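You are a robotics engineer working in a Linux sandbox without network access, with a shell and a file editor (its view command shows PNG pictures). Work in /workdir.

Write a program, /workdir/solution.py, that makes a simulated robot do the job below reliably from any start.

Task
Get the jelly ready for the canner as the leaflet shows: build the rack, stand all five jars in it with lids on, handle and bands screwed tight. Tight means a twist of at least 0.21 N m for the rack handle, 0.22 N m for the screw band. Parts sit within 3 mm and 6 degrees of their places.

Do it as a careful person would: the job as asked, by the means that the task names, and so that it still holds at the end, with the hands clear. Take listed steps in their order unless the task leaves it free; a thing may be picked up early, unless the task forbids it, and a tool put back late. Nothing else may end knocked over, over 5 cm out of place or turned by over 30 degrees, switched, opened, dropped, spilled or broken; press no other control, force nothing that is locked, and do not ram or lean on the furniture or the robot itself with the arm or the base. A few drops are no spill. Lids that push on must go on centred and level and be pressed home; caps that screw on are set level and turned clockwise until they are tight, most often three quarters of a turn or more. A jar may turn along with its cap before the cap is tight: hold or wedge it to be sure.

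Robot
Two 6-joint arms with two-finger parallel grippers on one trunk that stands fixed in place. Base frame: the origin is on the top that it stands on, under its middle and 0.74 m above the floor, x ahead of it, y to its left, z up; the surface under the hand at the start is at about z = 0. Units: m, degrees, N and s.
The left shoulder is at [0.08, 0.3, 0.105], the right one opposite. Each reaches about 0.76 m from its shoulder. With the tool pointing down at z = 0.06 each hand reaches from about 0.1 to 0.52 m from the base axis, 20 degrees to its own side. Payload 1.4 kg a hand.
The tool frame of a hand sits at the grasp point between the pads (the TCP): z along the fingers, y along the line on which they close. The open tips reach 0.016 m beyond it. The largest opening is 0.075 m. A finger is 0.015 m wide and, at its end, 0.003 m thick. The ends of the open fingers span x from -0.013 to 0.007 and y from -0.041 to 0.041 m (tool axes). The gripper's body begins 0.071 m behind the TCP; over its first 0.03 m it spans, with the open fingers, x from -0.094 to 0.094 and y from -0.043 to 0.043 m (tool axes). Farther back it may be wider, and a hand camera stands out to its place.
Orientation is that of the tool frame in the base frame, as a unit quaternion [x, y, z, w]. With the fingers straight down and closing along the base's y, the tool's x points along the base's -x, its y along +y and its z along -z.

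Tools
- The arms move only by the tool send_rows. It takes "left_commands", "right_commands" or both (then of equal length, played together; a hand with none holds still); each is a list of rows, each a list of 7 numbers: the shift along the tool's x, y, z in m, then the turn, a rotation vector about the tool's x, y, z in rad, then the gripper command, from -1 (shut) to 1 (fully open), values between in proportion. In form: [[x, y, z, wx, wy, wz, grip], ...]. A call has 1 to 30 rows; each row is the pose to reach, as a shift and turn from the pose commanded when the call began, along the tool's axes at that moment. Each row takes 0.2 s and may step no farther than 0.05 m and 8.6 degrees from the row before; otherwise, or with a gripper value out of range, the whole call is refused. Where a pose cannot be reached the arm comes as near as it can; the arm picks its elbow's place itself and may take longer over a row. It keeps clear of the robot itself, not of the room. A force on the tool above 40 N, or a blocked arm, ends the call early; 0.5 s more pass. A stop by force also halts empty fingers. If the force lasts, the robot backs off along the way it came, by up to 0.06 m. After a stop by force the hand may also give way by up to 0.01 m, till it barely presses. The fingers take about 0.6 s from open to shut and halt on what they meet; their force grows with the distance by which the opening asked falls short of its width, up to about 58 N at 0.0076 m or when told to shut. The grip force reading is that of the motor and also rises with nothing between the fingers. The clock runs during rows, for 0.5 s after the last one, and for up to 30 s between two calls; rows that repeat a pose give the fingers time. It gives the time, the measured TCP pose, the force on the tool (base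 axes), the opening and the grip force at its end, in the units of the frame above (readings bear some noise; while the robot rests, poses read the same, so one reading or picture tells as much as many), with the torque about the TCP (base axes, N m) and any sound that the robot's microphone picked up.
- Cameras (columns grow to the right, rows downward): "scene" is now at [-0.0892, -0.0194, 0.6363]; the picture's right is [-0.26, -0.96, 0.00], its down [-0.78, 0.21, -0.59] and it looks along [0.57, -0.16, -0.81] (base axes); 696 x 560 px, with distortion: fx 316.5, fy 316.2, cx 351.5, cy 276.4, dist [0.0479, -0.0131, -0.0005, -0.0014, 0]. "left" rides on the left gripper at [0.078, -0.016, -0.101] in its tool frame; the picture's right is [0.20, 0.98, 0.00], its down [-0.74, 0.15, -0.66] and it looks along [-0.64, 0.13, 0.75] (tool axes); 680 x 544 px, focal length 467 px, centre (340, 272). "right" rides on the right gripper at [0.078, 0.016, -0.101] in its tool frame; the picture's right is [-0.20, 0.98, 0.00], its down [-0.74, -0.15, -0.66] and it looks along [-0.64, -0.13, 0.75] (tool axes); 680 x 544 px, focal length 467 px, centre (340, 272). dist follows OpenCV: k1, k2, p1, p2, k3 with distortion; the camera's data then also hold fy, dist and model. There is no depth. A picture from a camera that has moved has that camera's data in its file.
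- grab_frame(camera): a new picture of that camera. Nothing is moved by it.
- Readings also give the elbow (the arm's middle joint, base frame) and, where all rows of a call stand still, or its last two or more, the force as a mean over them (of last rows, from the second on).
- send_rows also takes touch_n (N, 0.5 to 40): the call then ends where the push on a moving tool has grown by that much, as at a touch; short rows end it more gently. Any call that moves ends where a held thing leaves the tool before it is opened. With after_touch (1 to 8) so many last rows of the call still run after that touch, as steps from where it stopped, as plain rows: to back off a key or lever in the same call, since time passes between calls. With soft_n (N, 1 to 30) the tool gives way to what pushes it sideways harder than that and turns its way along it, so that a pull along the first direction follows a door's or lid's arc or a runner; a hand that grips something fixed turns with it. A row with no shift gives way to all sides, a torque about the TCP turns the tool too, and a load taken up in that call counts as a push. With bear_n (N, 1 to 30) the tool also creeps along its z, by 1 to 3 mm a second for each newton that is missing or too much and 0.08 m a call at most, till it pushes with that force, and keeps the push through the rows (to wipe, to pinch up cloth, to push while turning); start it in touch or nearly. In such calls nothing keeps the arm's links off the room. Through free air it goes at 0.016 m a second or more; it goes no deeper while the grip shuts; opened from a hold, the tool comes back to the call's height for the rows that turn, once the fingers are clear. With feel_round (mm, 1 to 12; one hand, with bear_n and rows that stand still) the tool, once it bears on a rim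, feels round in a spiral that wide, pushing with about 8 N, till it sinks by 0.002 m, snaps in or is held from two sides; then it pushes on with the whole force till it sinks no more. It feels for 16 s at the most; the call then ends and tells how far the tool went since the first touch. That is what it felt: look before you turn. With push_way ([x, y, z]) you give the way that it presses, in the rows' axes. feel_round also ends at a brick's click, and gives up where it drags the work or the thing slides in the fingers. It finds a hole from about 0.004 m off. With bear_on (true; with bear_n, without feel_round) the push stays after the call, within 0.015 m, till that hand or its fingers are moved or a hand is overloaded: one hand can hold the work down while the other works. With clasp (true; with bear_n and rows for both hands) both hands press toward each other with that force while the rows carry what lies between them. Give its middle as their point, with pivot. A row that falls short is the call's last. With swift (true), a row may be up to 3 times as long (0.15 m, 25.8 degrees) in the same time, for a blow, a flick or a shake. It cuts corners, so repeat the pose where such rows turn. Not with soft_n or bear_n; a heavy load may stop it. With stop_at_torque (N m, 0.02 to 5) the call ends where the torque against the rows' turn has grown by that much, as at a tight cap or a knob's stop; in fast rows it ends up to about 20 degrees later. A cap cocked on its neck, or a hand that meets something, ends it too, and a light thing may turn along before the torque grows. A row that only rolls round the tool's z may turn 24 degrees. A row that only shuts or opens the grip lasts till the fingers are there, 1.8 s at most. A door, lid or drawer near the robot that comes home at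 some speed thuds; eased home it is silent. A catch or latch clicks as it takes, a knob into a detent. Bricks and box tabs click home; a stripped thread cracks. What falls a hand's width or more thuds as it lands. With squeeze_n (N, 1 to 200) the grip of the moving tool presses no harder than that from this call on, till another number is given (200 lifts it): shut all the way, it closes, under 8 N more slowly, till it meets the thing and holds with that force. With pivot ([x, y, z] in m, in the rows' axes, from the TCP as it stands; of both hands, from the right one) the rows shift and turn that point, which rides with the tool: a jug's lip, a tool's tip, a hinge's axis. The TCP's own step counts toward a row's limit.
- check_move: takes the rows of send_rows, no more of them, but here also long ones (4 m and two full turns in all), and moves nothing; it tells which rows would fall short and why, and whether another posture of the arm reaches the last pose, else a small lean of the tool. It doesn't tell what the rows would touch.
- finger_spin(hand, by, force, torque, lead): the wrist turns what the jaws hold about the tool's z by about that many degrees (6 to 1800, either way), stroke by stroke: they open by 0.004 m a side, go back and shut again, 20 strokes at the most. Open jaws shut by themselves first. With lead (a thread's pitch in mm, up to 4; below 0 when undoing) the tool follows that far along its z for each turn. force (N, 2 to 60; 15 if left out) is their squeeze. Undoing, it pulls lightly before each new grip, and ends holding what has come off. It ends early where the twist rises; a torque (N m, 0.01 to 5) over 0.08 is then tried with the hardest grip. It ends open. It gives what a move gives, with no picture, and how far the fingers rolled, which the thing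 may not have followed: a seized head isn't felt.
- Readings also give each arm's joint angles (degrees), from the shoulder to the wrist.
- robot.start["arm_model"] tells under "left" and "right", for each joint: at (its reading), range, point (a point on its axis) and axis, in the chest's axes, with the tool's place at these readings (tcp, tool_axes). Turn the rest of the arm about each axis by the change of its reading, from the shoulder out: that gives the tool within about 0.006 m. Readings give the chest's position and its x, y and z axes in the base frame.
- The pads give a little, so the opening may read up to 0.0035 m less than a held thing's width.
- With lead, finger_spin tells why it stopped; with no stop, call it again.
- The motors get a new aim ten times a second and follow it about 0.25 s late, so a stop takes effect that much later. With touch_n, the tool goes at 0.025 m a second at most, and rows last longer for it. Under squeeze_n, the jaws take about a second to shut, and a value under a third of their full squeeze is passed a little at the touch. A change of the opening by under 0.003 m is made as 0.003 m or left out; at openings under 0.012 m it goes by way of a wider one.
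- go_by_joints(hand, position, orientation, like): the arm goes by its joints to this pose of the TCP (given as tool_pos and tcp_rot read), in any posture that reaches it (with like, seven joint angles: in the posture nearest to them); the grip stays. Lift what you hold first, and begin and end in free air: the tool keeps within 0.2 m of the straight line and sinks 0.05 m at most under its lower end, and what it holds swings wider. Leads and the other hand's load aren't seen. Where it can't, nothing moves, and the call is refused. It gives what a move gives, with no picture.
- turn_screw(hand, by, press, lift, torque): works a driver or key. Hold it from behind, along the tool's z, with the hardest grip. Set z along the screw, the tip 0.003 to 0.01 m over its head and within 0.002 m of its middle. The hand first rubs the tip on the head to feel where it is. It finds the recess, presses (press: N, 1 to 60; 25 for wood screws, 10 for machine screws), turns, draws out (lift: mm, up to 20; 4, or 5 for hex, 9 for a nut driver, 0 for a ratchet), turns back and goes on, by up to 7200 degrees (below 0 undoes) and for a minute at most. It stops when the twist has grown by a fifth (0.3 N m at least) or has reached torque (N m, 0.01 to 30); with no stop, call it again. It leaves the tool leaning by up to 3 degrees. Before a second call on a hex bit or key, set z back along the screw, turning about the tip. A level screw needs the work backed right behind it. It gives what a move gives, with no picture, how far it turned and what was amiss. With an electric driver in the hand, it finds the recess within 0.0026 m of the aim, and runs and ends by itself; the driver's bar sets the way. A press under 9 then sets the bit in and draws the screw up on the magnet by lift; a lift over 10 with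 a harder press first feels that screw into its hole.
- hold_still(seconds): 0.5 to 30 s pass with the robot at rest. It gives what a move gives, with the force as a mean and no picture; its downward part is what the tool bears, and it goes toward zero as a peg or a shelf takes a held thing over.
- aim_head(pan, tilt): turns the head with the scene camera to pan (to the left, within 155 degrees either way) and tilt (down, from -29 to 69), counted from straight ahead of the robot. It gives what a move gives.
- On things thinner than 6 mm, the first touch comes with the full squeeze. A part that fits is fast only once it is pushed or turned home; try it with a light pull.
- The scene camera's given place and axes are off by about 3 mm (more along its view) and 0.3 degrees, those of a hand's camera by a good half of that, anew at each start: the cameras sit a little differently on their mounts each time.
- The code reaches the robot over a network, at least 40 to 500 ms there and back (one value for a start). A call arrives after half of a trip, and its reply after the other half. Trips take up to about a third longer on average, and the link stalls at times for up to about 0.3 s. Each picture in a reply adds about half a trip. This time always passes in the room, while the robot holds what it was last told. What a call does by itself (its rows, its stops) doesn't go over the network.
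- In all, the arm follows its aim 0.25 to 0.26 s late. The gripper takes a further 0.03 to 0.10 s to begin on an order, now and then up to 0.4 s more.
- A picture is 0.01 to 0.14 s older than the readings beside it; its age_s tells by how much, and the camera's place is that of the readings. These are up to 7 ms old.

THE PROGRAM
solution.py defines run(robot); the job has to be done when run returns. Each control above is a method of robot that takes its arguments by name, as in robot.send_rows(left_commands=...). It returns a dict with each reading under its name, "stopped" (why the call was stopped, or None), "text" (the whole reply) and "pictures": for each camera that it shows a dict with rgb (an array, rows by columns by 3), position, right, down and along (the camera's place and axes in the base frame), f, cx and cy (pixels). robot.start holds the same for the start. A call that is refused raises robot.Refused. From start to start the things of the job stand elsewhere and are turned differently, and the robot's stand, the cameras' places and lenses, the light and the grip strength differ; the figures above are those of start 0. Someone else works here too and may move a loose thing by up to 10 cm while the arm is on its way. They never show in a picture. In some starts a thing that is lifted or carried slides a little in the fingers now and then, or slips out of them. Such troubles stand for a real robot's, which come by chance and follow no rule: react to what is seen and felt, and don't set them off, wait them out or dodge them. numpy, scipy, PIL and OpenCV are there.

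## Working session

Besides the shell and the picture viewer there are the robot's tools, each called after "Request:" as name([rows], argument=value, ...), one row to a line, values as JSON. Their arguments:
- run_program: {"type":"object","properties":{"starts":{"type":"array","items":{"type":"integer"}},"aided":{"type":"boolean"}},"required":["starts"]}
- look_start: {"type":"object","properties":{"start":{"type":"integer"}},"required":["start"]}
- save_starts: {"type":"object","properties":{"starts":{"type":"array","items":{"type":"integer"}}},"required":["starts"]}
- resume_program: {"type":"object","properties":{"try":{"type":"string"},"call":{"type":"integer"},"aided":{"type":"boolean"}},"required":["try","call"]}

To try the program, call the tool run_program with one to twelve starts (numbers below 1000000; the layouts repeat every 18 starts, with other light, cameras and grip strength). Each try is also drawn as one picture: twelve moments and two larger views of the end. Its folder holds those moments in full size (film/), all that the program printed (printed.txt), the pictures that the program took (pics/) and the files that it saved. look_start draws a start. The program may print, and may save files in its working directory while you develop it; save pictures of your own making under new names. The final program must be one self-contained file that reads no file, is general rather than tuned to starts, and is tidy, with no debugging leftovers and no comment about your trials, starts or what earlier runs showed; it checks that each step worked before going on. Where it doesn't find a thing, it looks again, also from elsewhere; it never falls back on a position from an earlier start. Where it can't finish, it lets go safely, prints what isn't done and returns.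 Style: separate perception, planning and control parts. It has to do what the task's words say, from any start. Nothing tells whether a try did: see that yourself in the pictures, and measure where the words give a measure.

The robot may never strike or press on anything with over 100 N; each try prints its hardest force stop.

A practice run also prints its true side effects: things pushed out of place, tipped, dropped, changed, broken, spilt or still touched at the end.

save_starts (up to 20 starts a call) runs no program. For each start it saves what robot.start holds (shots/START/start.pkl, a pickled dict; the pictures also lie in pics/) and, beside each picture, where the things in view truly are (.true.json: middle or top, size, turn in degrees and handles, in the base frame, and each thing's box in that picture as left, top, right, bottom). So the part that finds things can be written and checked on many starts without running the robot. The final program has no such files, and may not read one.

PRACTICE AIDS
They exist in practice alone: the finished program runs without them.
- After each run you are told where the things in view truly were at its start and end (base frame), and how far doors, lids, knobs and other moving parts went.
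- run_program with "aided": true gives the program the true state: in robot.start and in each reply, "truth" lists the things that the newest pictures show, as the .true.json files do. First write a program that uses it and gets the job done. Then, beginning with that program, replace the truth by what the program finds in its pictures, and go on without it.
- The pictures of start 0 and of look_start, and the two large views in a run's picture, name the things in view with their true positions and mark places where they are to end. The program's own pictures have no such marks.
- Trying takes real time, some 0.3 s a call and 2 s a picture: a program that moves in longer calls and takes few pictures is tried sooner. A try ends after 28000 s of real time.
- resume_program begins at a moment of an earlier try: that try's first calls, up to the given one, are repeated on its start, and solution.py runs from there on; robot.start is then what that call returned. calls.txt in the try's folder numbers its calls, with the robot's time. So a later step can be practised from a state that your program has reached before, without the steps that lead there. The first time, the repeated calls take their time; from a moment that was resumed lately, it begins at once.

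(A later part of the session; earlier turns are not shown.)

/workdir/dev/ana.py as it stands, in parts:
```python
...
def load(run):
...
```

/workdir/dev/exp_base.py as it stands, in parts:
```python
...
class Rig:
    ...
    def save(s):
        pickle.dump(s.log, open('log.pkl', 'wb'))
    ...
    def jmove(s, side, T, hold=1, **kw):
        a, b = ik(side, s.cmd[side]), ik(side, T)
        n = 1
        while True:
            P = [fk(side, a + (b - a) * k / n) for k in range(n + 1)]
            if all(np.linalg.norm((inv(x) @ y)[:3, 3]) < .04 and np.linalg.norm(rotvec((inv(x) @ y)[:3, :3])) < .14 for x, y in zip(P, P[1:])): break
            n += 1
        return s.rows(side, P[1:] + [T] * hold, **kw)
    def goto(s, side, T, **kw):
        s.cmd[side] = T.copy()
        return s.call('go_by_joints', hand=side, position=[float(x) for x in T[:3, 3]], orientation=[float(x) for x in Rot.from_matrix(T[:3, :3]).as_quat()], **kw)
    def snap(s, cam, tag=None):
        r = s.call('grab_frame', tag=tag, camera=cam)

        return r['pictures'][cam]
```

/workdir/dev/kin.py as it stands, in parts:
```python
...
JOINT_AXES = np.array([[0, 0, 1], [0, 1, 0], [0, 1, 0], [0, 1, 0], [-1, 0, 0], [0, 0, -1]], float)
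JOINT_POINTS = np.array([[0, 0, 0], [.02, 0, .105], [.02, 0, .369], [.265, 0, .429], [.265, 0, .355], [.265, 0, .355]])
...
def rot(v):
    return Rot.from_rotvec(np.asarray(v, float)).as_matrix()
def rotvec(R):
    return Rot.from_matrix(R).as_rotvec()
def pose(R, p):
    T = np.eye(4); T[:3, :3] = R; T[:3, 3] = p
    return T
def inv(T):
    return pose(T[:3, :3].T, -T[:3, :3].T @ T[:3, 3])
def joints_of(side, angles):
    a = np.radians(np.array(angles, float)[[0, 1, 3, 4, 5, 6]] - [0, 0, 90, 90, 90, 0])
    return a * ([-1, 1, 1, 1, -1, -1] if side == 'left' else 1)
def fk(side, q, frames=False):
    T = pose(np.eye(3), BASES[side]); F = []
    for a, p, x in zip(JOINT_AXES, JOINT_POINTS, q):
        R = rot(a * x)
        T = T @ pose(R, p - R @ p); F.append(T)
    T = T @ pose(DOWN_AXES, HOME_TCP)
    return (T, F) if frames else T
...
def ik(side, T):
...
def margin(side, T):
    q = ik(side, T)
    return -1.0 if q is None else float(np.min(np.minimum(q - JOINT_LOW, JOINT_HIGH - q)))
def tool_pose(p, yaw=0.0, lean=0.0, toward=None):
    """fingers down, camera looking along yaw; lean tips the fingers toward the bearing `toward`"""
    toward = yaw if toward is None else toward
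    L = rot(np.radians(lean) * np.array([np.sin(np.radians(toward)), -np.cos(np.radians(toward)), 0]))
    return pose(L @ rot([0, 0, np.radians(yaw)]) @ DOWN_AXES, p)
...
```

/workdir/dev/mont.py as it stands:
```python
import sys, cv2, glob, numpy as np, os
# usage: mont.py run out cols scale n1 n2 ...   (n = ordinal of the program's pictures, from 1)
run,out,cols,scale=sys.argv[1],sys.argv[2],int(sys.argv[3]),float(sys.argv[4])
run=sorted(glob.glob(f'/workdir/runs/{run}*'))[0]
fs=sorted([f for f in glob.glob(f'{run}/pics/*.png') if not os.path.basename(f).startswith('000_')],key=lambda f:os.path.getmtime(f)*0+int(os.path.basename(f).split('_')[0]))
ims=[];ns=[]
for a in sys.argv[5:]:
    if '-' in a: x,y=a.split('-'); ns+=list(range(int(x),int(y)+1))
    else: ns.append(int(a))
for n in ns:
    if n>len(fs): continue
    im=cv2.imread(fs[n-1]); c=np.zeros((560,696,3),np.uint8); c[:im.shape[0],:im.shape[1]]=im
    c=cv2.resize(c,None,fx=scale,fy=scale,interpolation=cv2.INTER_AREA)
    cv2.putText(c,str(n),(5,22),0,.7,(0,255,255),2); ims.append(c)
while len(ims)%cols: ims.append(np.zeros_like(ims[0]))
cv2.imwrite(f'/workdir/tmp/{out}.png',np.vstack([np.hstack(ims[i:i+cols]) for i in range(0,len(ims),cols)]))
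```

```bash
cd /workdir; cat > dev/a3.py <<'EOF'
import sys; sys.path.insert(0,'/workdir/dev')
from ana import *
out=pickle.load(open('/workdir/tmp/cal.pkl','rb'))
groups={}
for o in out: groups.setdefault((o['run'],o['side']),[]).append(o)
for key,G in groups.items():
    side=key[1]
    # camera mount as given
    X=[inv(fk(side,o['q']))@o['C'] for o in G]; M=pose(Rot.from_matrix([x[:3,:3] for x in X]).mean().as_matrix(),np.mean([x[:3,3] for x in X],0))
    print(key,len(G),M[:3].ravel())
    rows=[]
    for o in G:
        t=o['truth']; W=o['C']@o['T']; yaw=np.arctan2(W[1,0],W[0,0])-np.radians(o['dyaw'])
        P=pose(rot([0,0,yaw]),[*t['centre'][:2],.004]); Ttrue=P@inv(o['T'])@inv(M); o['Ttrue']=Ttrue
        Tr=o['C']@inv(M); qr=ik(side,Tr); qt=ik(side,Ttrue); o['qr']=qr; o['qt']=qt; o['M']=M; o['P']=P
        rows.append(np.r_[np.degrees(qr),np.degrees(qt-qr),np.degrees(o['qc']-qr),(Ttrue[:3,3]-Tr[:3,3])*1e3])
    np.set_printoptions(precision=1,linewidth=200)
    if key==('005_start12','right'): 
        np.set_printoptions(precision=2,linewidth=200,formatter={'float':lambda x:'%6.2f'%x}); print(np.array(rows)); np.set_printoptions(formatter=None)
    np.set_printoptions(precision=2);print('mean',np.mean(rows,0)[6:]);print('std ',np.std(rows,0)[6:])
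    np.set_printoptions(precision=4)
pickle.dump(groups,open('/workdir/tmp/cal2.pkl','wb'))
EOF
python3 dev/a3.py
```

```text
('005_start0', 'right') 33 [-0.2039 -0.7374 -0.6439  0.0778  0.979  -0.1541 -0.1335  0.0161 -0.0008 -0.6576  0.7534 -0.1013]
mean [ 1.84 -1.96  2.   -2.44  2.14  0.2  -0.    0.09 -0.08  0.13  0.12 -0.   -0.02  2.41 -0.85]
std  [0.33 0.31 0.39 0.49 0.35 0.29 0.16 0.49 0.52 0.58 0.38 0.44 1.41 1.06 2.32]
('005_start12', 'right') 34 [-0.202  -0.739  -0.6427  0.0778  0.9794 -0.1521 -0.1329  0.0161  0.0004 -0.6563  0.7545 -0.1014]
[[ 41.07  17.72  -3.54 -39.75 -18.71  -9.36   0.23  -0.05   0.66   0.37   1.10  -0.11   0.23  -1.15   0.87  -0.94  -0.72  -0.28  -2.00  -3.72  -4.42]
 [ 46.31  35.12 -32.21 -15.57  -7.18  12.89   0.38   0.36  -0.10   0.64   1.16   0.13   0.22   0.67  -0.23   0.14   0.39   0.30  -1.27  -1.89  -2.78]
 [ 45.92  25.57 -14.65 -18.48  -4.90  33.95   0.76   0.65  -0.54   0.67   1.20   0.23  -0.23  -1.04   0.71  -0.40   0.62   0.25  -1.89   0.60  -2.47]
 [ 55.27  23.10 -15.15 -17.38   3.16  47.69   0.45   0.76  -0.40   0.55   1.26   0.15   0.19  -0.92  -0.53   0.72   0.55   0.43   0.18  -0.72  -3.58]
 [ 54.15  -1.76  18.05 -48.87  -3.87  73.30   0.66   0.61  -0.30   0.66   1.70  -0.17  -0.24  -0.69   0.41  -0.45  -0.69   0.11   0.01  -0.85  -4.61]
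 [ 61.27  13.57   5.31 -34.60  12.85 -60.14   0.13   0.12   0.61   0.61   0.98  -0.08   0.27   0.61  -0.55   0.40   0.43  -0.36  -0.88  -5.40  -2.99]
 [ 44.18   0.89  23.86 -50.85  -9.30 -81.09   0.13   0.10   0.48   0.86   1.03  -0.53  -0.27  -0.79   0.49  -0.48  -0.49  -0.39  -2.24  -5.41  -4.51]
 [ 53.07  11.78  -4.71 -30.17 -15.49 -43.08   0.25  -0.16   0.84   0.54   1.37  -0.14   0.36   0.62  -0.67   0.73  -0.44   0.39  -1.23  -5.72  -4.46]
 [ 56.87  17.32  -0.54 -28.44  -2.43  77.02   0.26   0.89  -0.74   0.68   1.53   0.01   0.37   0.48   0.61   0.06   0.63   0.65   2.49  -1.03  -3.68]
 [ 50.19   5.10  10.53 -40.25   8.24 -92.97   0.21   0.06   0.56   0.76   0.85  -0.38  -0.29  -0.85   0.46  -0.46   0.58  -0.27  -2.38  -4.29  -4.04]
 [ 45.97  24.47 -11.44 -19.77  -1.55  59.73   0.69   0.84  -0.86   0.71   1.47   0.16  -0.27   0.60  -0.56   0.41  -0.51   0.45  -0.10   0.60  -2.61]
 [ 52.21  14.64  -4.02 -29.97  -8.76  26.54   0.43   0.41  -0.04   0.59   1.46   0.16   0.20  -0.78   0.02  -0.00  -0.57  -0.49  -0.25  -2.28  -3.77]
 [ 47.06  27.79 -20.02 -20.56   5.76  26.16   0.79   0.45  -0.16   0.52   1.06   0.18  -0.29   1.08  -1.04   0.71   0.51   0.04  -2.93   0.71  -2.45]
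 [ 53.99   1.23  15.38 -39.38  -4.46  52.51   0.49   0.49  -0.12   0.49   1.65   0.05   0.38  -0.75   0.57  -0.46  -0.35   0.59   0.77  -1.93  -3.86]
 [ 51.90   9.43   2.05 -27.26   1.91   7.62   0.82   0.17   0.27   0.43   1.08   0.24  -0.35   0.50  -0.42   0.32   0.50  -0.26  -3.17  -1.06  -2.33]
 [ 53.29  10.12   1.19 -36.09   0.71 -56.88   0.16  -0.07   0.75   0.68   1.09  -0.18   0.45   0.47  -0.58  -0.29  -0.46  -0.25  -1.72  -5.88  -4.01]
 [ 51.74  14.77  -8.64 -17.07   2.34  86.75   0.71   0.89  -0.77   0.67   1.51   0.08  -0.22   0.53  -0.60   0.42   0.44   0.20   0.12   0.58  -3.06]
 [ 51.65  27.84 -20.43 -18.54  -5.83 -56.95   0.38   0.02   0.58   0.69   1.15  -0.14  -0.06   0.42  -0.09  -0.32  -0.35  -0.43  -2.50  -4.34  -2.73]
 [ 46.21   6.38   3.50 -31.43   0.22  71.26   0.78   0.69  -0.44   0.59   1.40   0.05  -0.24  -0.91   0.51  -0.51   0.41   0.32  -0.97   0.53  -3.44]
 [ 45.91  13.12  -0.07 -26.40 -11.29 -105.44   0.08   0.16   0.26   0.96   1.28  -0.48  -0.14   0.57  -0.47   0.28  -0.39  -0.28  -0.95  -5.55  -3.27]
 [ 60.89  -1.05  21.71 -53.16   9.38  67.44   0.45   0.65  -0.12   0.51   1.43  -0.22   0.32  -0.81   0.34  -0.21   0.45   0.45   0.55  -1.80  -4.65]
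 [ 44.70  16.99   2.78 -45.57 -17.11  56.70   0.59   0.55  -0.53   0.82   1.56  -0.03  -0.23   0.63  -0.32   0.15  -0.52  -0.32  -0.67  -0.23  -3.95]
 [ 53.31  29.53 -17.39 -12.46  -0.41   0.12   0.65   0.44  -0.17   0.53   1.01   0.24  -0.18   0.43  -0.30   0.19   0.41  -0.12  -2.01  -0.47  -1.60]
 [ 52.87  29.54 -17.59 -12.32  -0.39   0.06   0.36   0.42  -0.18   0.47   1.02   0.27   0.26   0.42  -0.10   0.06   0.39  -0.06  -0.36  -1.32  -1.46]
 [ 52.88  30.99 -17.67 -12.35  -0.36  -0.02   0.36   0.53  -0.17   0.52   1.01   0.27   0.25  -1.03  -0.02   0.08   0.36   0.02  -0.58  -1.53  -2.07]
 [ 52.89  28.92 -17.62 -12.43  -0.41   0.04   0.39   0.42  -0.20   0.59   1.08   0.26   0.24   1.05  -0.08   0.16   0.41  -0.04  -0.59  -1.67  -1.33]
 [ 52.89  29.29 -16.68 -12.42  -0.23  -0.07   0.38   0.43  -0.17   0.53   1.02   0.24   0.24   0.67  -1.02   0.15   0.23   0.07  -0.61  -1.48  -1.49]
 [ 52.95  29.45 -17.84 -12.35  -0.22  -0.04   0.35   0.41  -0.12   0.49   1.04   0.23   0.18   0.51   0.14   0.08   0.22   0.04  -0.43  -1.66  -1.61]
 [ 52.90  29.61 -17.92 -11.91  -0.25  -0.06   0.42   0.37  -0.05   0.55   1.09   0.29   0.23   0.35   0.23  -0.36   0.25   0.06  -1.00  -1.90  -1.58]
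 [ 52.92  29.58 -17.82 -12.79  -0.15  -0.04   0.39   0.38  -0.10   0.43   1.07   0.24   0.21   0.38   0.12   0.52   0.15   0.04  -0.51  -1.39  -1.60]
 [ 52.97  29.63 -17.87 -12.42   0.44  -0.02   0.36   0.36  -0.02   0.40   1.19   0.22   0.16   0.33   0.17   0.16  -0.44   0.02  -0.17  -1.87  -1.74]
 [ 52.90  29.59 -17.79 -12.42  -0.60  -0.03   0.42   0.38  -0.04   0.47   0.99   0.22   0.23   0.37   0.09   0.16   0.60   0.03  -1.06  -1.47  -1.73]
 [ 52.86  29.58 -17.78 -12.27  -0.52   0.42   0.47   0.40  -0.06   0.47   1.01   0.29   0.27   0.38   0.08   0.00   0.52  -0.42  -1.27  -1.28  -1.84]
 [ 52.90  29.61 -17.76 -12.27  -0.53  -0.59   0.43   0.40  -0.09   0.50   1.01   0.20   0.23   0.35   0.07   0.01   0.53   0.59  -1.01  -1.46  -1.68]]
mean [ 0.44  0.4  -0.04  0.59  1.2   0.06  0.07  0.08 -0.05  0.03  0.11  0.03 -0.9  -1.96 -2.86]
std  [0.2  0.27 0.43 0.13 0.22 0.22 0.25 0.69 0.48 0.39 0.46 0.32 1.12 1.92 1.09]
('005_start12', 'left') 34 [ 0.2035 -0.7382 -0.6431  0.0768  0.9791  0.1538  0.1333 -0.0157  0.0005 -0.6568  0.7541 -0.101 ]
mean [-1.09 -0.52  1.38 -1.47 -1.26 -0.54 -0.04 -0.05 -0.    0.02 -0.02 -0.03 -2.45 -2.23 -3.35]
std  [0.18 0.2  0.14 0.23 0.26 0.19 0.22 0.61 0.61 0.45 0.53 0.3  0.99 1.   0.81]
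('005_start30', 'right') 34 [-0.2029 -0.7388 -0.6427  0.0775  0.9792 -0.1533 -0.1328  0.0162 -0.0004 -0.6563  0.7545 -0.1013]
mean [ 0.16  0.73  0.31 -0.04  1.4  -0.18  0.03 -0.13  0.11 -0.12  0.11 -0.02  1.82 -2.58 -6.42]
std  [0.17 0.1  0.16 0.15 0.14 0.16 0.27 0.7  0.62 0.58 0.48 0.36 1.19 0.8  1.04]
('005_start30', 'left') 34 [ 0.2029 -0.7388 -0.6427  0.0782  0.9792  0.1534  0.1328 -0.0166  0.0005 -0.6563  0.7545 -0.1013]
mean [-0.9  -0.13  1.07 -1.52 -1.29 -0.38  0.06  0.17 -0.28  0.07 -0.    0.07 -0.36 -2.53 -4.09]
std  [0.15 0.18 0.15 0.14 0.22 0.18 0.21 0.66 0.63 0.5  0.54 0.36 0.71 0.94 0.74]
```

```bash
cd /workdir; cat > dev/a4.py <<'EOF'
import sys; sys.path.insert(0,'/workdir/dev')
from ana import *
groups=pickle.load(open('/workdir/tmp/cal2.pkl','rb'))
def ex(v): return pose(rot(v[3:]),v[:3])
def grav(side,q):
    # rough gravity torque
    T,F=fk(side,q,True); tau=np.zeros(6)
    for k,m,p in ((1,1.47,[.02,0,.24]),(2,1.0,[.14,0,.42]),(3,.47,[.29,0,.39]),(4,.4,[.265,0,.34]),(5,.75,[.255,0,.28])):
        P=F[k][:3,:3]@p+F[k][:3,3]
        for i in range(k+1):
            a=F[i][:3,:3]@JOINT_AXES[i]; o=F[i][:3,:3]@JOINT_POINTS[i]+F[i][:3,3]
            tau[i]+=a@np.cross(P-o,[0,0,-9.81*m])
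    return tau
for key,G in groups.items():
  side=key[1]
  G=[o for o in G if o['n']>=30]
  for o in G: o['g']=grav(side,o['qr'])
  for mode in (0,1,2):
    def res(x,raw=False):
        r=[]
        for o in G:
            dq=x[:6].copy()
            if mode>=1: dq+=x[18:24]*o['g']
            if mode>=2: dq+=x[24:30]*np.tanh(o['g']/.05)
            T=fk(side,o['qr']+dq)@o['M']@ex(x[6:12])
            P=pose(rot([0,0,x[15]])@o['P'][:3,:3],o['P'][:3,3]+x[12:15])
            D=inv(P)@T@o['T']; r.append(np.r_[D[:3,3]*1e3/.3,np.degrees(rotvec(D[:3,:3]))/.1])
        r=np.array(r)
        if raw: return r*[.3,.3,.3,.1,.1,.1]
        return np.r_[r.ravel(),x[:6]/.05,x[6:9]/.002,x[9:12]/.005,x[12:14]/.0004,x[14]/.003,x[15]/.006,x[16:18],x[18:24]/.02,x[24:30]/.005]
    s=least_squares(res,np.zeros(30)); x=s.x
    np.set_printoptions(precision=2)
    print(key,mode,'rms',res(x,True).std(0),'off',np.degrees(x[:6]),'cam',x[6:9]*1e3,np.degrees(x[9:12]),'plate',x[12:15]*1e3)
    if mode: print('      flex',np.degrees(x[18:24]),'play',np.degrees(x[24:30]), 'g',G[0]['g'])
EOF
python3 dev/a4.py
python3 - <<'EOF'
import sys; sys.path.insert(0,'/workdir/dev')
from ana import *
log,pics=load('005_start12')
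np.set_printoptions(precision=2)
for e in [e for e in log if e['tag'] in('step','hold')][:19]:
    q=ik('right',e['cmd']['right']); print(e['t'],np.degrees(q),np.degrees(q-joints_of('right',e['right_joint angles'])),e['right_wrist_force'],e['right_torque'])
EOF
```

```text
('005_start0', 'right') 0 rms [0.45 0.39 0.66 0.12 0.1  0.14] off [ 1.72 -0.5   0.58 -2.45  1.85 -1.05] cam [-0.87  2.36 -2.92] [-0.06  0.02  0.05] plate [5.15 1.75 4.25]
('005_start0', 'right') 1 rms [0.47 0.4  0.28 0.09 0.07 0.14] off [ 1.72 -2.21  4.65 -2.97  1.85 -1.06] cam [-0.72  0.29 -0.32] [0.06 0.   0.03] plate [ 1.87  0.41 -0.04]
      flex [ 0.    0.14 -0.53  1.22  1.41  0.86] play [0. 0. 0. 0. 0. 0.] g [ 0.    5.82  5.56  0.28  0.09 -0.01]
('005_start0', 'right') 2 rms [0.48 0.38 0.29 0.09 0.07 0.14] off [ 1.72 -2.13  4.68 -2.95  1.85 -1.06] cam [-0.69  0.41 -0.46] [0.06 0.01 0.03] plate [1.89 0.42 0.36]
      flex [-0.    0.13 -0.56  1.17  1.12  0.11] play [ 0.   -0.02  0.05  0.05  0.02  0.08] g [ 0.    5.82  5.56  0.28  0.09 -0.01]
('005_start12', 'right') 0 rms [0.77 0.88 0.35 0.11 0.11 0.21] off [ 0.17  0.22  0.18  0.7   1.25 -0.08] cam [ 1.82  2.16 -4.61] [-0.17  0.25  0.1 ] plate [-1.5  -2.    5.18]
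('005_start12', 'right') 1 rms [0.79 0.81 0.34 0.08 0.08 0.21] off [ 0.18 -0.33 -0.32  0.68  1.24 -0.11] cam [ 1.83 -0.61 -1.31] [-0.05  0.24  0.09] plate [-1.46 -1.96  2.14]
      flex [0.   0.04 0.08 0.53 0.96 1.51] play [0. 0. 0. 0. 0. 0.] g [ 0.    9.29  5.52  0.27  0.09 -0.01]
('005_start12', 'right') 2 rms [0.77 0.8  0.34 0.08 0.08 0.21] off [ 0.19 -0.29 -0.3   0.71  1.28 -0.05] cam [ 1.84 -0.58 -1.36] [-0.06  0.25  0.1 ] plate [-1.44 -1.91  2.25]
      flex [-0.    0.04  0.07  0.53  1.95  0.28] play [ 0.   -0.   -0.   -0.   -0.14  0.12] g [ 0.    9.29  5.52  0.27  0.09 -0.01]
('005_start12', 'left') 0 rms [0.65 0.69 0.67 0.12 0.14 0.18] off [-0.91 -0.15  0.77 -1.17 -1.06  0.31] cam [-0.7   2.66 -1.83] [-0.07 -0.11 -0.05] plate [ 1.16 -1.11  4.  ]
('005_start12', 'left') 1 rms [0.57 0.68 0.58 0.09 0.11 0.19] off [-0.89 -1.16  2.42 -1.34 -1.03  0.44] cam [-0.69  0.55  0.41] [-0.03 -0.1  -0.05] plate [0.13 0.13 1.71]
      flex [ 0.    0.06 -0.22  0.71  0.65  0.41] play [0. 0. 0. 0. 0. 0.] g [ 0.    5.03  5.99  0.74 -0.05  0.01]
('005_start12', 'left') 2 rms [0.49 0.7  0.57 0.09 0.11 0.18] off [-0.89 -1.04  2.54 -1.53 -1.02  0.46] cam [-0.67  0.74  0.25] [-0.05 -0.1  -0.04] plate [0.21 0.05 1.39]
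      flex [-0.    0.06 -0.23  0.59  0.04 -0.2 ] play [ 0.   -0.01  0.03  0.13  0.06  0.06] g [ 0.    5.03  5.99  0.74 -0.05  0.01]
('005_start30', 'right') 0 rms [0.81 0.89 0.43 0.1  0.1  0.22] off [ 0.13  0.31 -0.14  0.95  1.28 -0.09] cam [-0.03  1.46 -0.7 ] [-0.21 -0.05 -0.04] plate [-1.19 -1.56  6.52]
('005_start30', 'right') 1 rms [0.82 0.81 0.39 0.07 0.07 0.22] off [ 0.14 -0.27  0.64  0.8   1.28 -0.11] cam [-0.04 -0.95  2.13] [-0.1  -0.06 -0.04] plate [-1.51 -1.99  3.8 ]
      flex [ 0.    0.03 -0.11  0.62  0.95  1.61] play [0. 0. 0. 0. 0. 0.] g [ 0.    9.33  5.52  0.26  0.09 -0.01]
('005_start30', 'right') 2 rms [0.81 0.79 0.4  0.07 0.08 0.22] off [ 0.15 -0.22  0.7   0.64  1.31 -0.04] cam [-0.04 -0.96  2.12] [-0.1  -0.04 -0.03] plate [-1.47 -1.92  3.35]
      flex [-0.    0.03 -0.11  0.56  1.92  0.26] play [-0.   -0.    0.01  0.12 -0.14  0.13] g [ 0.    9.33  5.52  0.26  0.09 -0.01]
('005_start30', 'left') 0 rms [0.7  0.74 0.64 0.13 0.15 0.18] off [-0.7  -0.07  0.63 -1.17 -1.08  0.25] cam [-0.76  1.59 -2.05] [ 0.01 -0.03  0.03] plate [0.08 0.08 4.08]
('005_start30', 'left') 1 rms [0.63 0.72 0.59 0.09 0.11 0.19] off [-0.67 -0.69  1.45 -1.34 -1.04  0.45] cam [-0.78 -0.52  0.2 ] [ 0.03 -0.02  0.04] plate [-0.31  0.59  1.38]
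      flex [-0.    0.05 -0.11  0.6   0.28  0.75] play [0. 0. 0. 0. 0. 0.] g [ 0.    5.09  5.99  0.73 -0.05  0.01]
('005_start30', 'left') 2 rms [0.56 0.74 0.58 0.09 0.11 0.18] off [-0.68 -0.57  1.58 -1.53 -1.04  0.48] cam [-0.76 -0.35  0.05] [ 0.02 -0.02  0.04] plate [-0.23  0.5   1.03]
      flex [ 0.    0.04 -0.11  0.48 -0.65 -0.15] play [ 0.   -0.01  0.02  0.13  0.1   0.09] g [ 0.    5.09  5.99  0.73 -0.05  0.01]
136.2 [ 53.33  30.16 -17.5  -12.07   0.2    0.2 ] [0.43 0.56 0.2  0.23 0.6  0.3 ] [2.3, 3.6, 1.9] [0.01, 0.02, 0.0]
137.5 [ 53.53  30.36 -17.3  -11.87   0.4    0.4 ] [0.23 0.66 0.3  0.13 0.5  0.3 ] [-2.0, -4.1, -1.0] [0.09, -0.1, 0.04]
138.8 [ 53.73  30.56 -17.1  -11.67   0.6    0.6 ] [0.43 0.66 0.4  0.33 0.6  0.6 ] [1.4, 0.2, 0.6] [0.01, 0.01, -0.02]
140.0 [ 53.93  30.76 -16.9  -11.47   0.8    0.8 ] [0.43 0.66 0.3  0.33 0.6  0.5 ] [1.4, 0.6, 1.6] [0.03, 0.02, 0.0]
141.2 [ 54.13  30.96 -16.7  -11.27   1.     1.  ] [0.33 0.56 0.3  0.13 0.6  0.5 ] [-0.1, -1.4, -0.1] [0.06, -0.01, 0.01]
142.4 [ 54.33  31.16 -16.5  -11.07   1.2    1.2 ] [ 0.23  0.46  0.5  -0.17  0.4   0.5 ] [-3.5, -4.4, -1.8] [0.06, 0.01, 0.02]
143.7 [ 54.13  30.96 -16.7  -11.27   1.     1.  ] [ 0.13  0.26  0.2  -0.27  0.3   0.3 ] [-1.9, -2.5, -0.7] [0.0, 0.02, 0.0]
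144.9 [ 53.93  30.76 -16.9  -11.47   0.8    0.8 ] [ 0.13  0.06  0.   -0.37  0.2   0.1 ] [-1.5, -3.1, -1.5] [0.01, 0.01, -0.01]
146.2 [ 53.73  30.56 -17.1  -11.67   0.6    0.6 ] [ 0.03 -0.04 -0.2  -0.17 -0.1  -0.1 ] [1.0, 2.9, 0.8] [-0.04, 0.02, -0.03]
147.5 [ 53.53  30.36 -17.3  -11.87   0.4    0.4 ] [-0.17 -0.34 -0.3  -0.27 -0.2  -0.3 ] [-2.5, -2.3, -2.8] [-0.01, -0.02, -0.04]
148.8 [ 53.33  30.16 -17.5  -12.07   0.2    0.2 ] [-0.27 -0.54 -0.5  -0.17 -0.3  -0.3 ] [-1.5, -1.7, -1.0] [-0.03, -0.02, 0.01]
150.0 [ 53.13  29.96 -17.7  -12.27  -0.    -0.  ] [-0.27 -0.64 -0.4  -0.37 -0.5  -0.5 ] [-0.7, -0.8, -1.8] [-0.02, -0.03, 0.02]
151.3 [ 52.93  29.76 -17.9  -12.47  -0.2   -0.2 ] [-0.27 -0.84 -0.5  -0.37 -0.5  -0.5 ] [-0.5, 0.1, -2.0] [0.0, -0.02, -0.04]
152.6 [ 52.73  29.56 -18.1  -12.67  -0.4   -0.4 ] [-0.37 -0.94 -0.3  -0.27 -0.6  -0.7 ] [2.0, 3.1, 0.1] [-0.06, 0.03, 0.01]
153.7 [ 52.53  29.36 -18.3  -12.87  -0.6   -0.6 ] [-0.17 -1.14 -0.5  -0.47 -0.4  -0.3 ] [-0.8, 0.5, -1.3] [-0.05, -0.05, -0.02]
155.1 [ 52.33  29.16 -18.5  -13.07  -0.8   -0.8 ] [-0.27 -0.84 -0.4  -0.37 -0.5  -0.4 ] [-1.7, -0.7, -0.4] [-0.07, -0.04, -0.04]
156.3 [ 52.13  28.96 -18.7  -13.27  -1.    -1.  ] [-0.17 -1.04 -0.3  -0.57 -0.4  -0.4 ] [-0.8, -0.9, -2.7] [-0.03, -0.02, -0.06]
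157.6 [ 51.93  28.76 -18.9  -13.47  -1.2   -1.2 ] [-0.37 -1.04 -0.2  -0.47 -0.7  -0.6 ] [-0.5, 0.7, -1.8] [-0.03, -0.01, -0.04]
160.6 [ 51.93  28.76 -18.9  -13.47  -1.2   -1.2 ] [-0.37 -1.04 -0.2  -0.47 -0.7  -0.6 ] [-0.8, 0.4, -1.6] [-0.01, -0.04, -0.02]
```

```bash
cd /workdir; cat > dev/e3.py <<'EOF'
def run(robot):
    R = Rig(robot)
    try:
        for side, sg in (('left', 1), ('right', -1)):
            R.goto(side, tool_pose([.34, sg * .3, .15]))
        def view(side, p, yaw=0, lean=0, toward=None, tag=None, cam=None):
            T = tool_pose(p, yaw, lean, toward); m = margin(side, T)
            if m < 0.01: print('unreachable', p, yaw, lean, m); return
            t0 = time.time(); R.jmove(side, T, tag=tag); t1 = time.time()
            if cam != '': R.snap(cam or side, tag)
            print(tag, round(t1 - t0, 2), round(time.time() - t1, 2))
        # start 15: plate .322,.055
        for side, b in (('left', -43), ('right', 53)):
            for dy, lean, back, z in ((0, 0, .06, .13), (60, 10, .04, .11), (-60, 10, .04, .11), (0, 25, .03, .1)):
                yaw = b + dy; d = np.array([np.cos(np.radians(yaw)), np.sin(np.radians(yaw))])
                view(side, [*(np.array([.322, .055]) - back * d), z], yaw, lean + (8 if side == 'right' else 0), b, tag='plate')
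            if side == 'left':
                view(side, [.32, .055, .08], -43, 30, tag='stud')
                view(side, [.42, .10, .12], -25, 15, tag='spacer')
                view(side, [.49, .072, .045], -25, 25, tag='spacer')
                view(side, [.42, .10, .13], -25, 15, tag='spacer', cam='')
                view(side, [.42, .25, .13], 20, 15, tag='jar')
                view(side, [.465, .277, .085], 10, 25, tag='jar')
                view(side, [.36, .25, .13], 20, 15, tag='jar', cam='')
                view(side, [.3, .275, .05], 0, 30, tag='lid')
                view(side, [.25, .24, .12], -20, 0, tag='band')
                view(side, [.2, .24, .06], -20, 0, tag='band')
                view(side, [.3, .3, .14], 0, 0, cam='')
        view('right', [.35, -.3, .17], 0, 15, tag='handle')
        view('right', [.44, -.335, .15], -5, 20, tag='handle')
        view('right', [.42, -.335, .09], -5, 30, tag='handle')
        view('right', [.3, -.3, .15], 0, 10, cam='')
        view('right', [.26, -.12, .16], 70, 25, cam='')
        for yaw in (0, -50, -100, -150):
            view('left', [.3, .10, .1], yaw, 0, tag='grip', cam='right')
        R.snap('scene')
    finally:
        R.save()
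EOF
cat dev/kin.py dev/exp_base.py dev/e3.py > solution.py
```

```text
(no output)
```

Request:
run_program(starts=[15], aided=true)

```text
start 15: the program ran to its end; ended at 64 s after 54 calls; force stops 0; side effects: none; picture: runs/006_start15/film.png
truly, at the start (base frame, m): canning rack plate middle [0.322, 0.055, 0.026], turned -107.0 degrees; rack spacer middle [0.496, 0.069, 0.013], turned -45.0 degrees; jar divider middle [0.406, -0.225, 0.015], turned -90.0 degrees; small jelly jar middle [0.493, 0.461, 0.039], turned -79.0 degrees; flat jar lid middle [0.399, 0.279, 0.019], turned -90.0 degrees; small jelly jar middle [0.492, 0.356, 0.039], turned -69.0 degrees; flat jar lid middle [0.324, 0.454, 0.019], turned -90.0 degrees; small jelly jar middle [0.474, 0.279, 0.039], turned -90.0 degrees; flat jar lid middle [0.324, 0.366, 0.019], turned -90.0 degrees; small jelly jar middle [0.399, 0.455, 0.039], turned -90.0 degrees; flat jar lid middle [0.324, 0.278, 0.019], turned -90.0 degrees; small jelly jar middle [0.399, 0.367, 0.039], turned -90.0 degrees; flat jar lid middle [0.249, 0.454, 0.019], turned -90.0 degrees; rack handle middle [0.486, -0.337, 0.064], turned -90.0 degrees; screw band middle [0.202, 0.374, 0.013], turned -79.0 degrees; screw band middle [0.216, 0.236, 0.012], turned -133.0 degrees
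truly, at the end (base frame, m): canning rack plate middle [0.322, 0.055, 0.026], turned -107.0 degrees; rack spacer middle [0.496, 0.069, 0.013], turned -45.0 degrees; jar divider middle [0.406, -0.225, 0.015], turned -90.0 degrees; flat jar lid middle [0.399, 0.279, 0.019], turned -90.0 degrees; small jelly jar middle [0.492, 0.356, 0.039], turned -69.0 degrees; flat jar lid middle [0.324, 0.454, 0.019], turned -90.0 degrees; small jelly jar middle [0.474, 0.279, 0.039], turned -90.0 degrees; flat jar lid middle [0.324, 0.366, 0.019], turned -90.0 degrees; small jelly jar middle [0.399, 0.455, 0.039], turned -90.0 degrees; flat jar lid middle [0.324, 0.278, 0.019], turned -90.0 degrees; small jelly jar middle [0.399, 0.367, 0.039], turned -90.0 degrees; rack handle middle [0.486, -0.337, 0.064], turned -90.0 degrees; screw band middle [0.202, 0.374, 0.013], turned -79.0 degrees; screw band middle [0.216, 0.236, 0.012], turned -133.0 degrees; screw band middle [0.162, -0.18, 0.007], turned -56.0 degrees; screw band middle [0.247, -0.225, 0.015], turned -90.0 degrees
plate 1.28 0.67
plate 1.62 0.93
plate 2.49 0.63
plate 1.63 1.01
stud 0.7 0.63
spacer 1.15 0.62
spacer 0.95 0.54
spacer 1.07 0.0
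jar 1.71 0.71
jar 0.9 0.7
jar 0.98 0.0
lid 1.44 0.66
band 1.26 0.66
band 1.07 0.85
None 1.13 0.0
plate 1.77 0.63
plate 1.58 0.9
plate 2.4 0.56
plate 1.6 0.89
handle 1.84 0.61
handle 0.94 0.61
handle 0.85 0.82
None 1.03 0.0
None 1.59 0.0
grip 1.28 0.88
grip 1.48 0.6
grip 1.53 0.64
grip 1.53 0.86
```

```bash
cd /workdir; python3 dev/mont.py 006 a 3 1 5-13; python3 dev/mont.py 006 b 3 1 17-25
```

```text
(no output)
```

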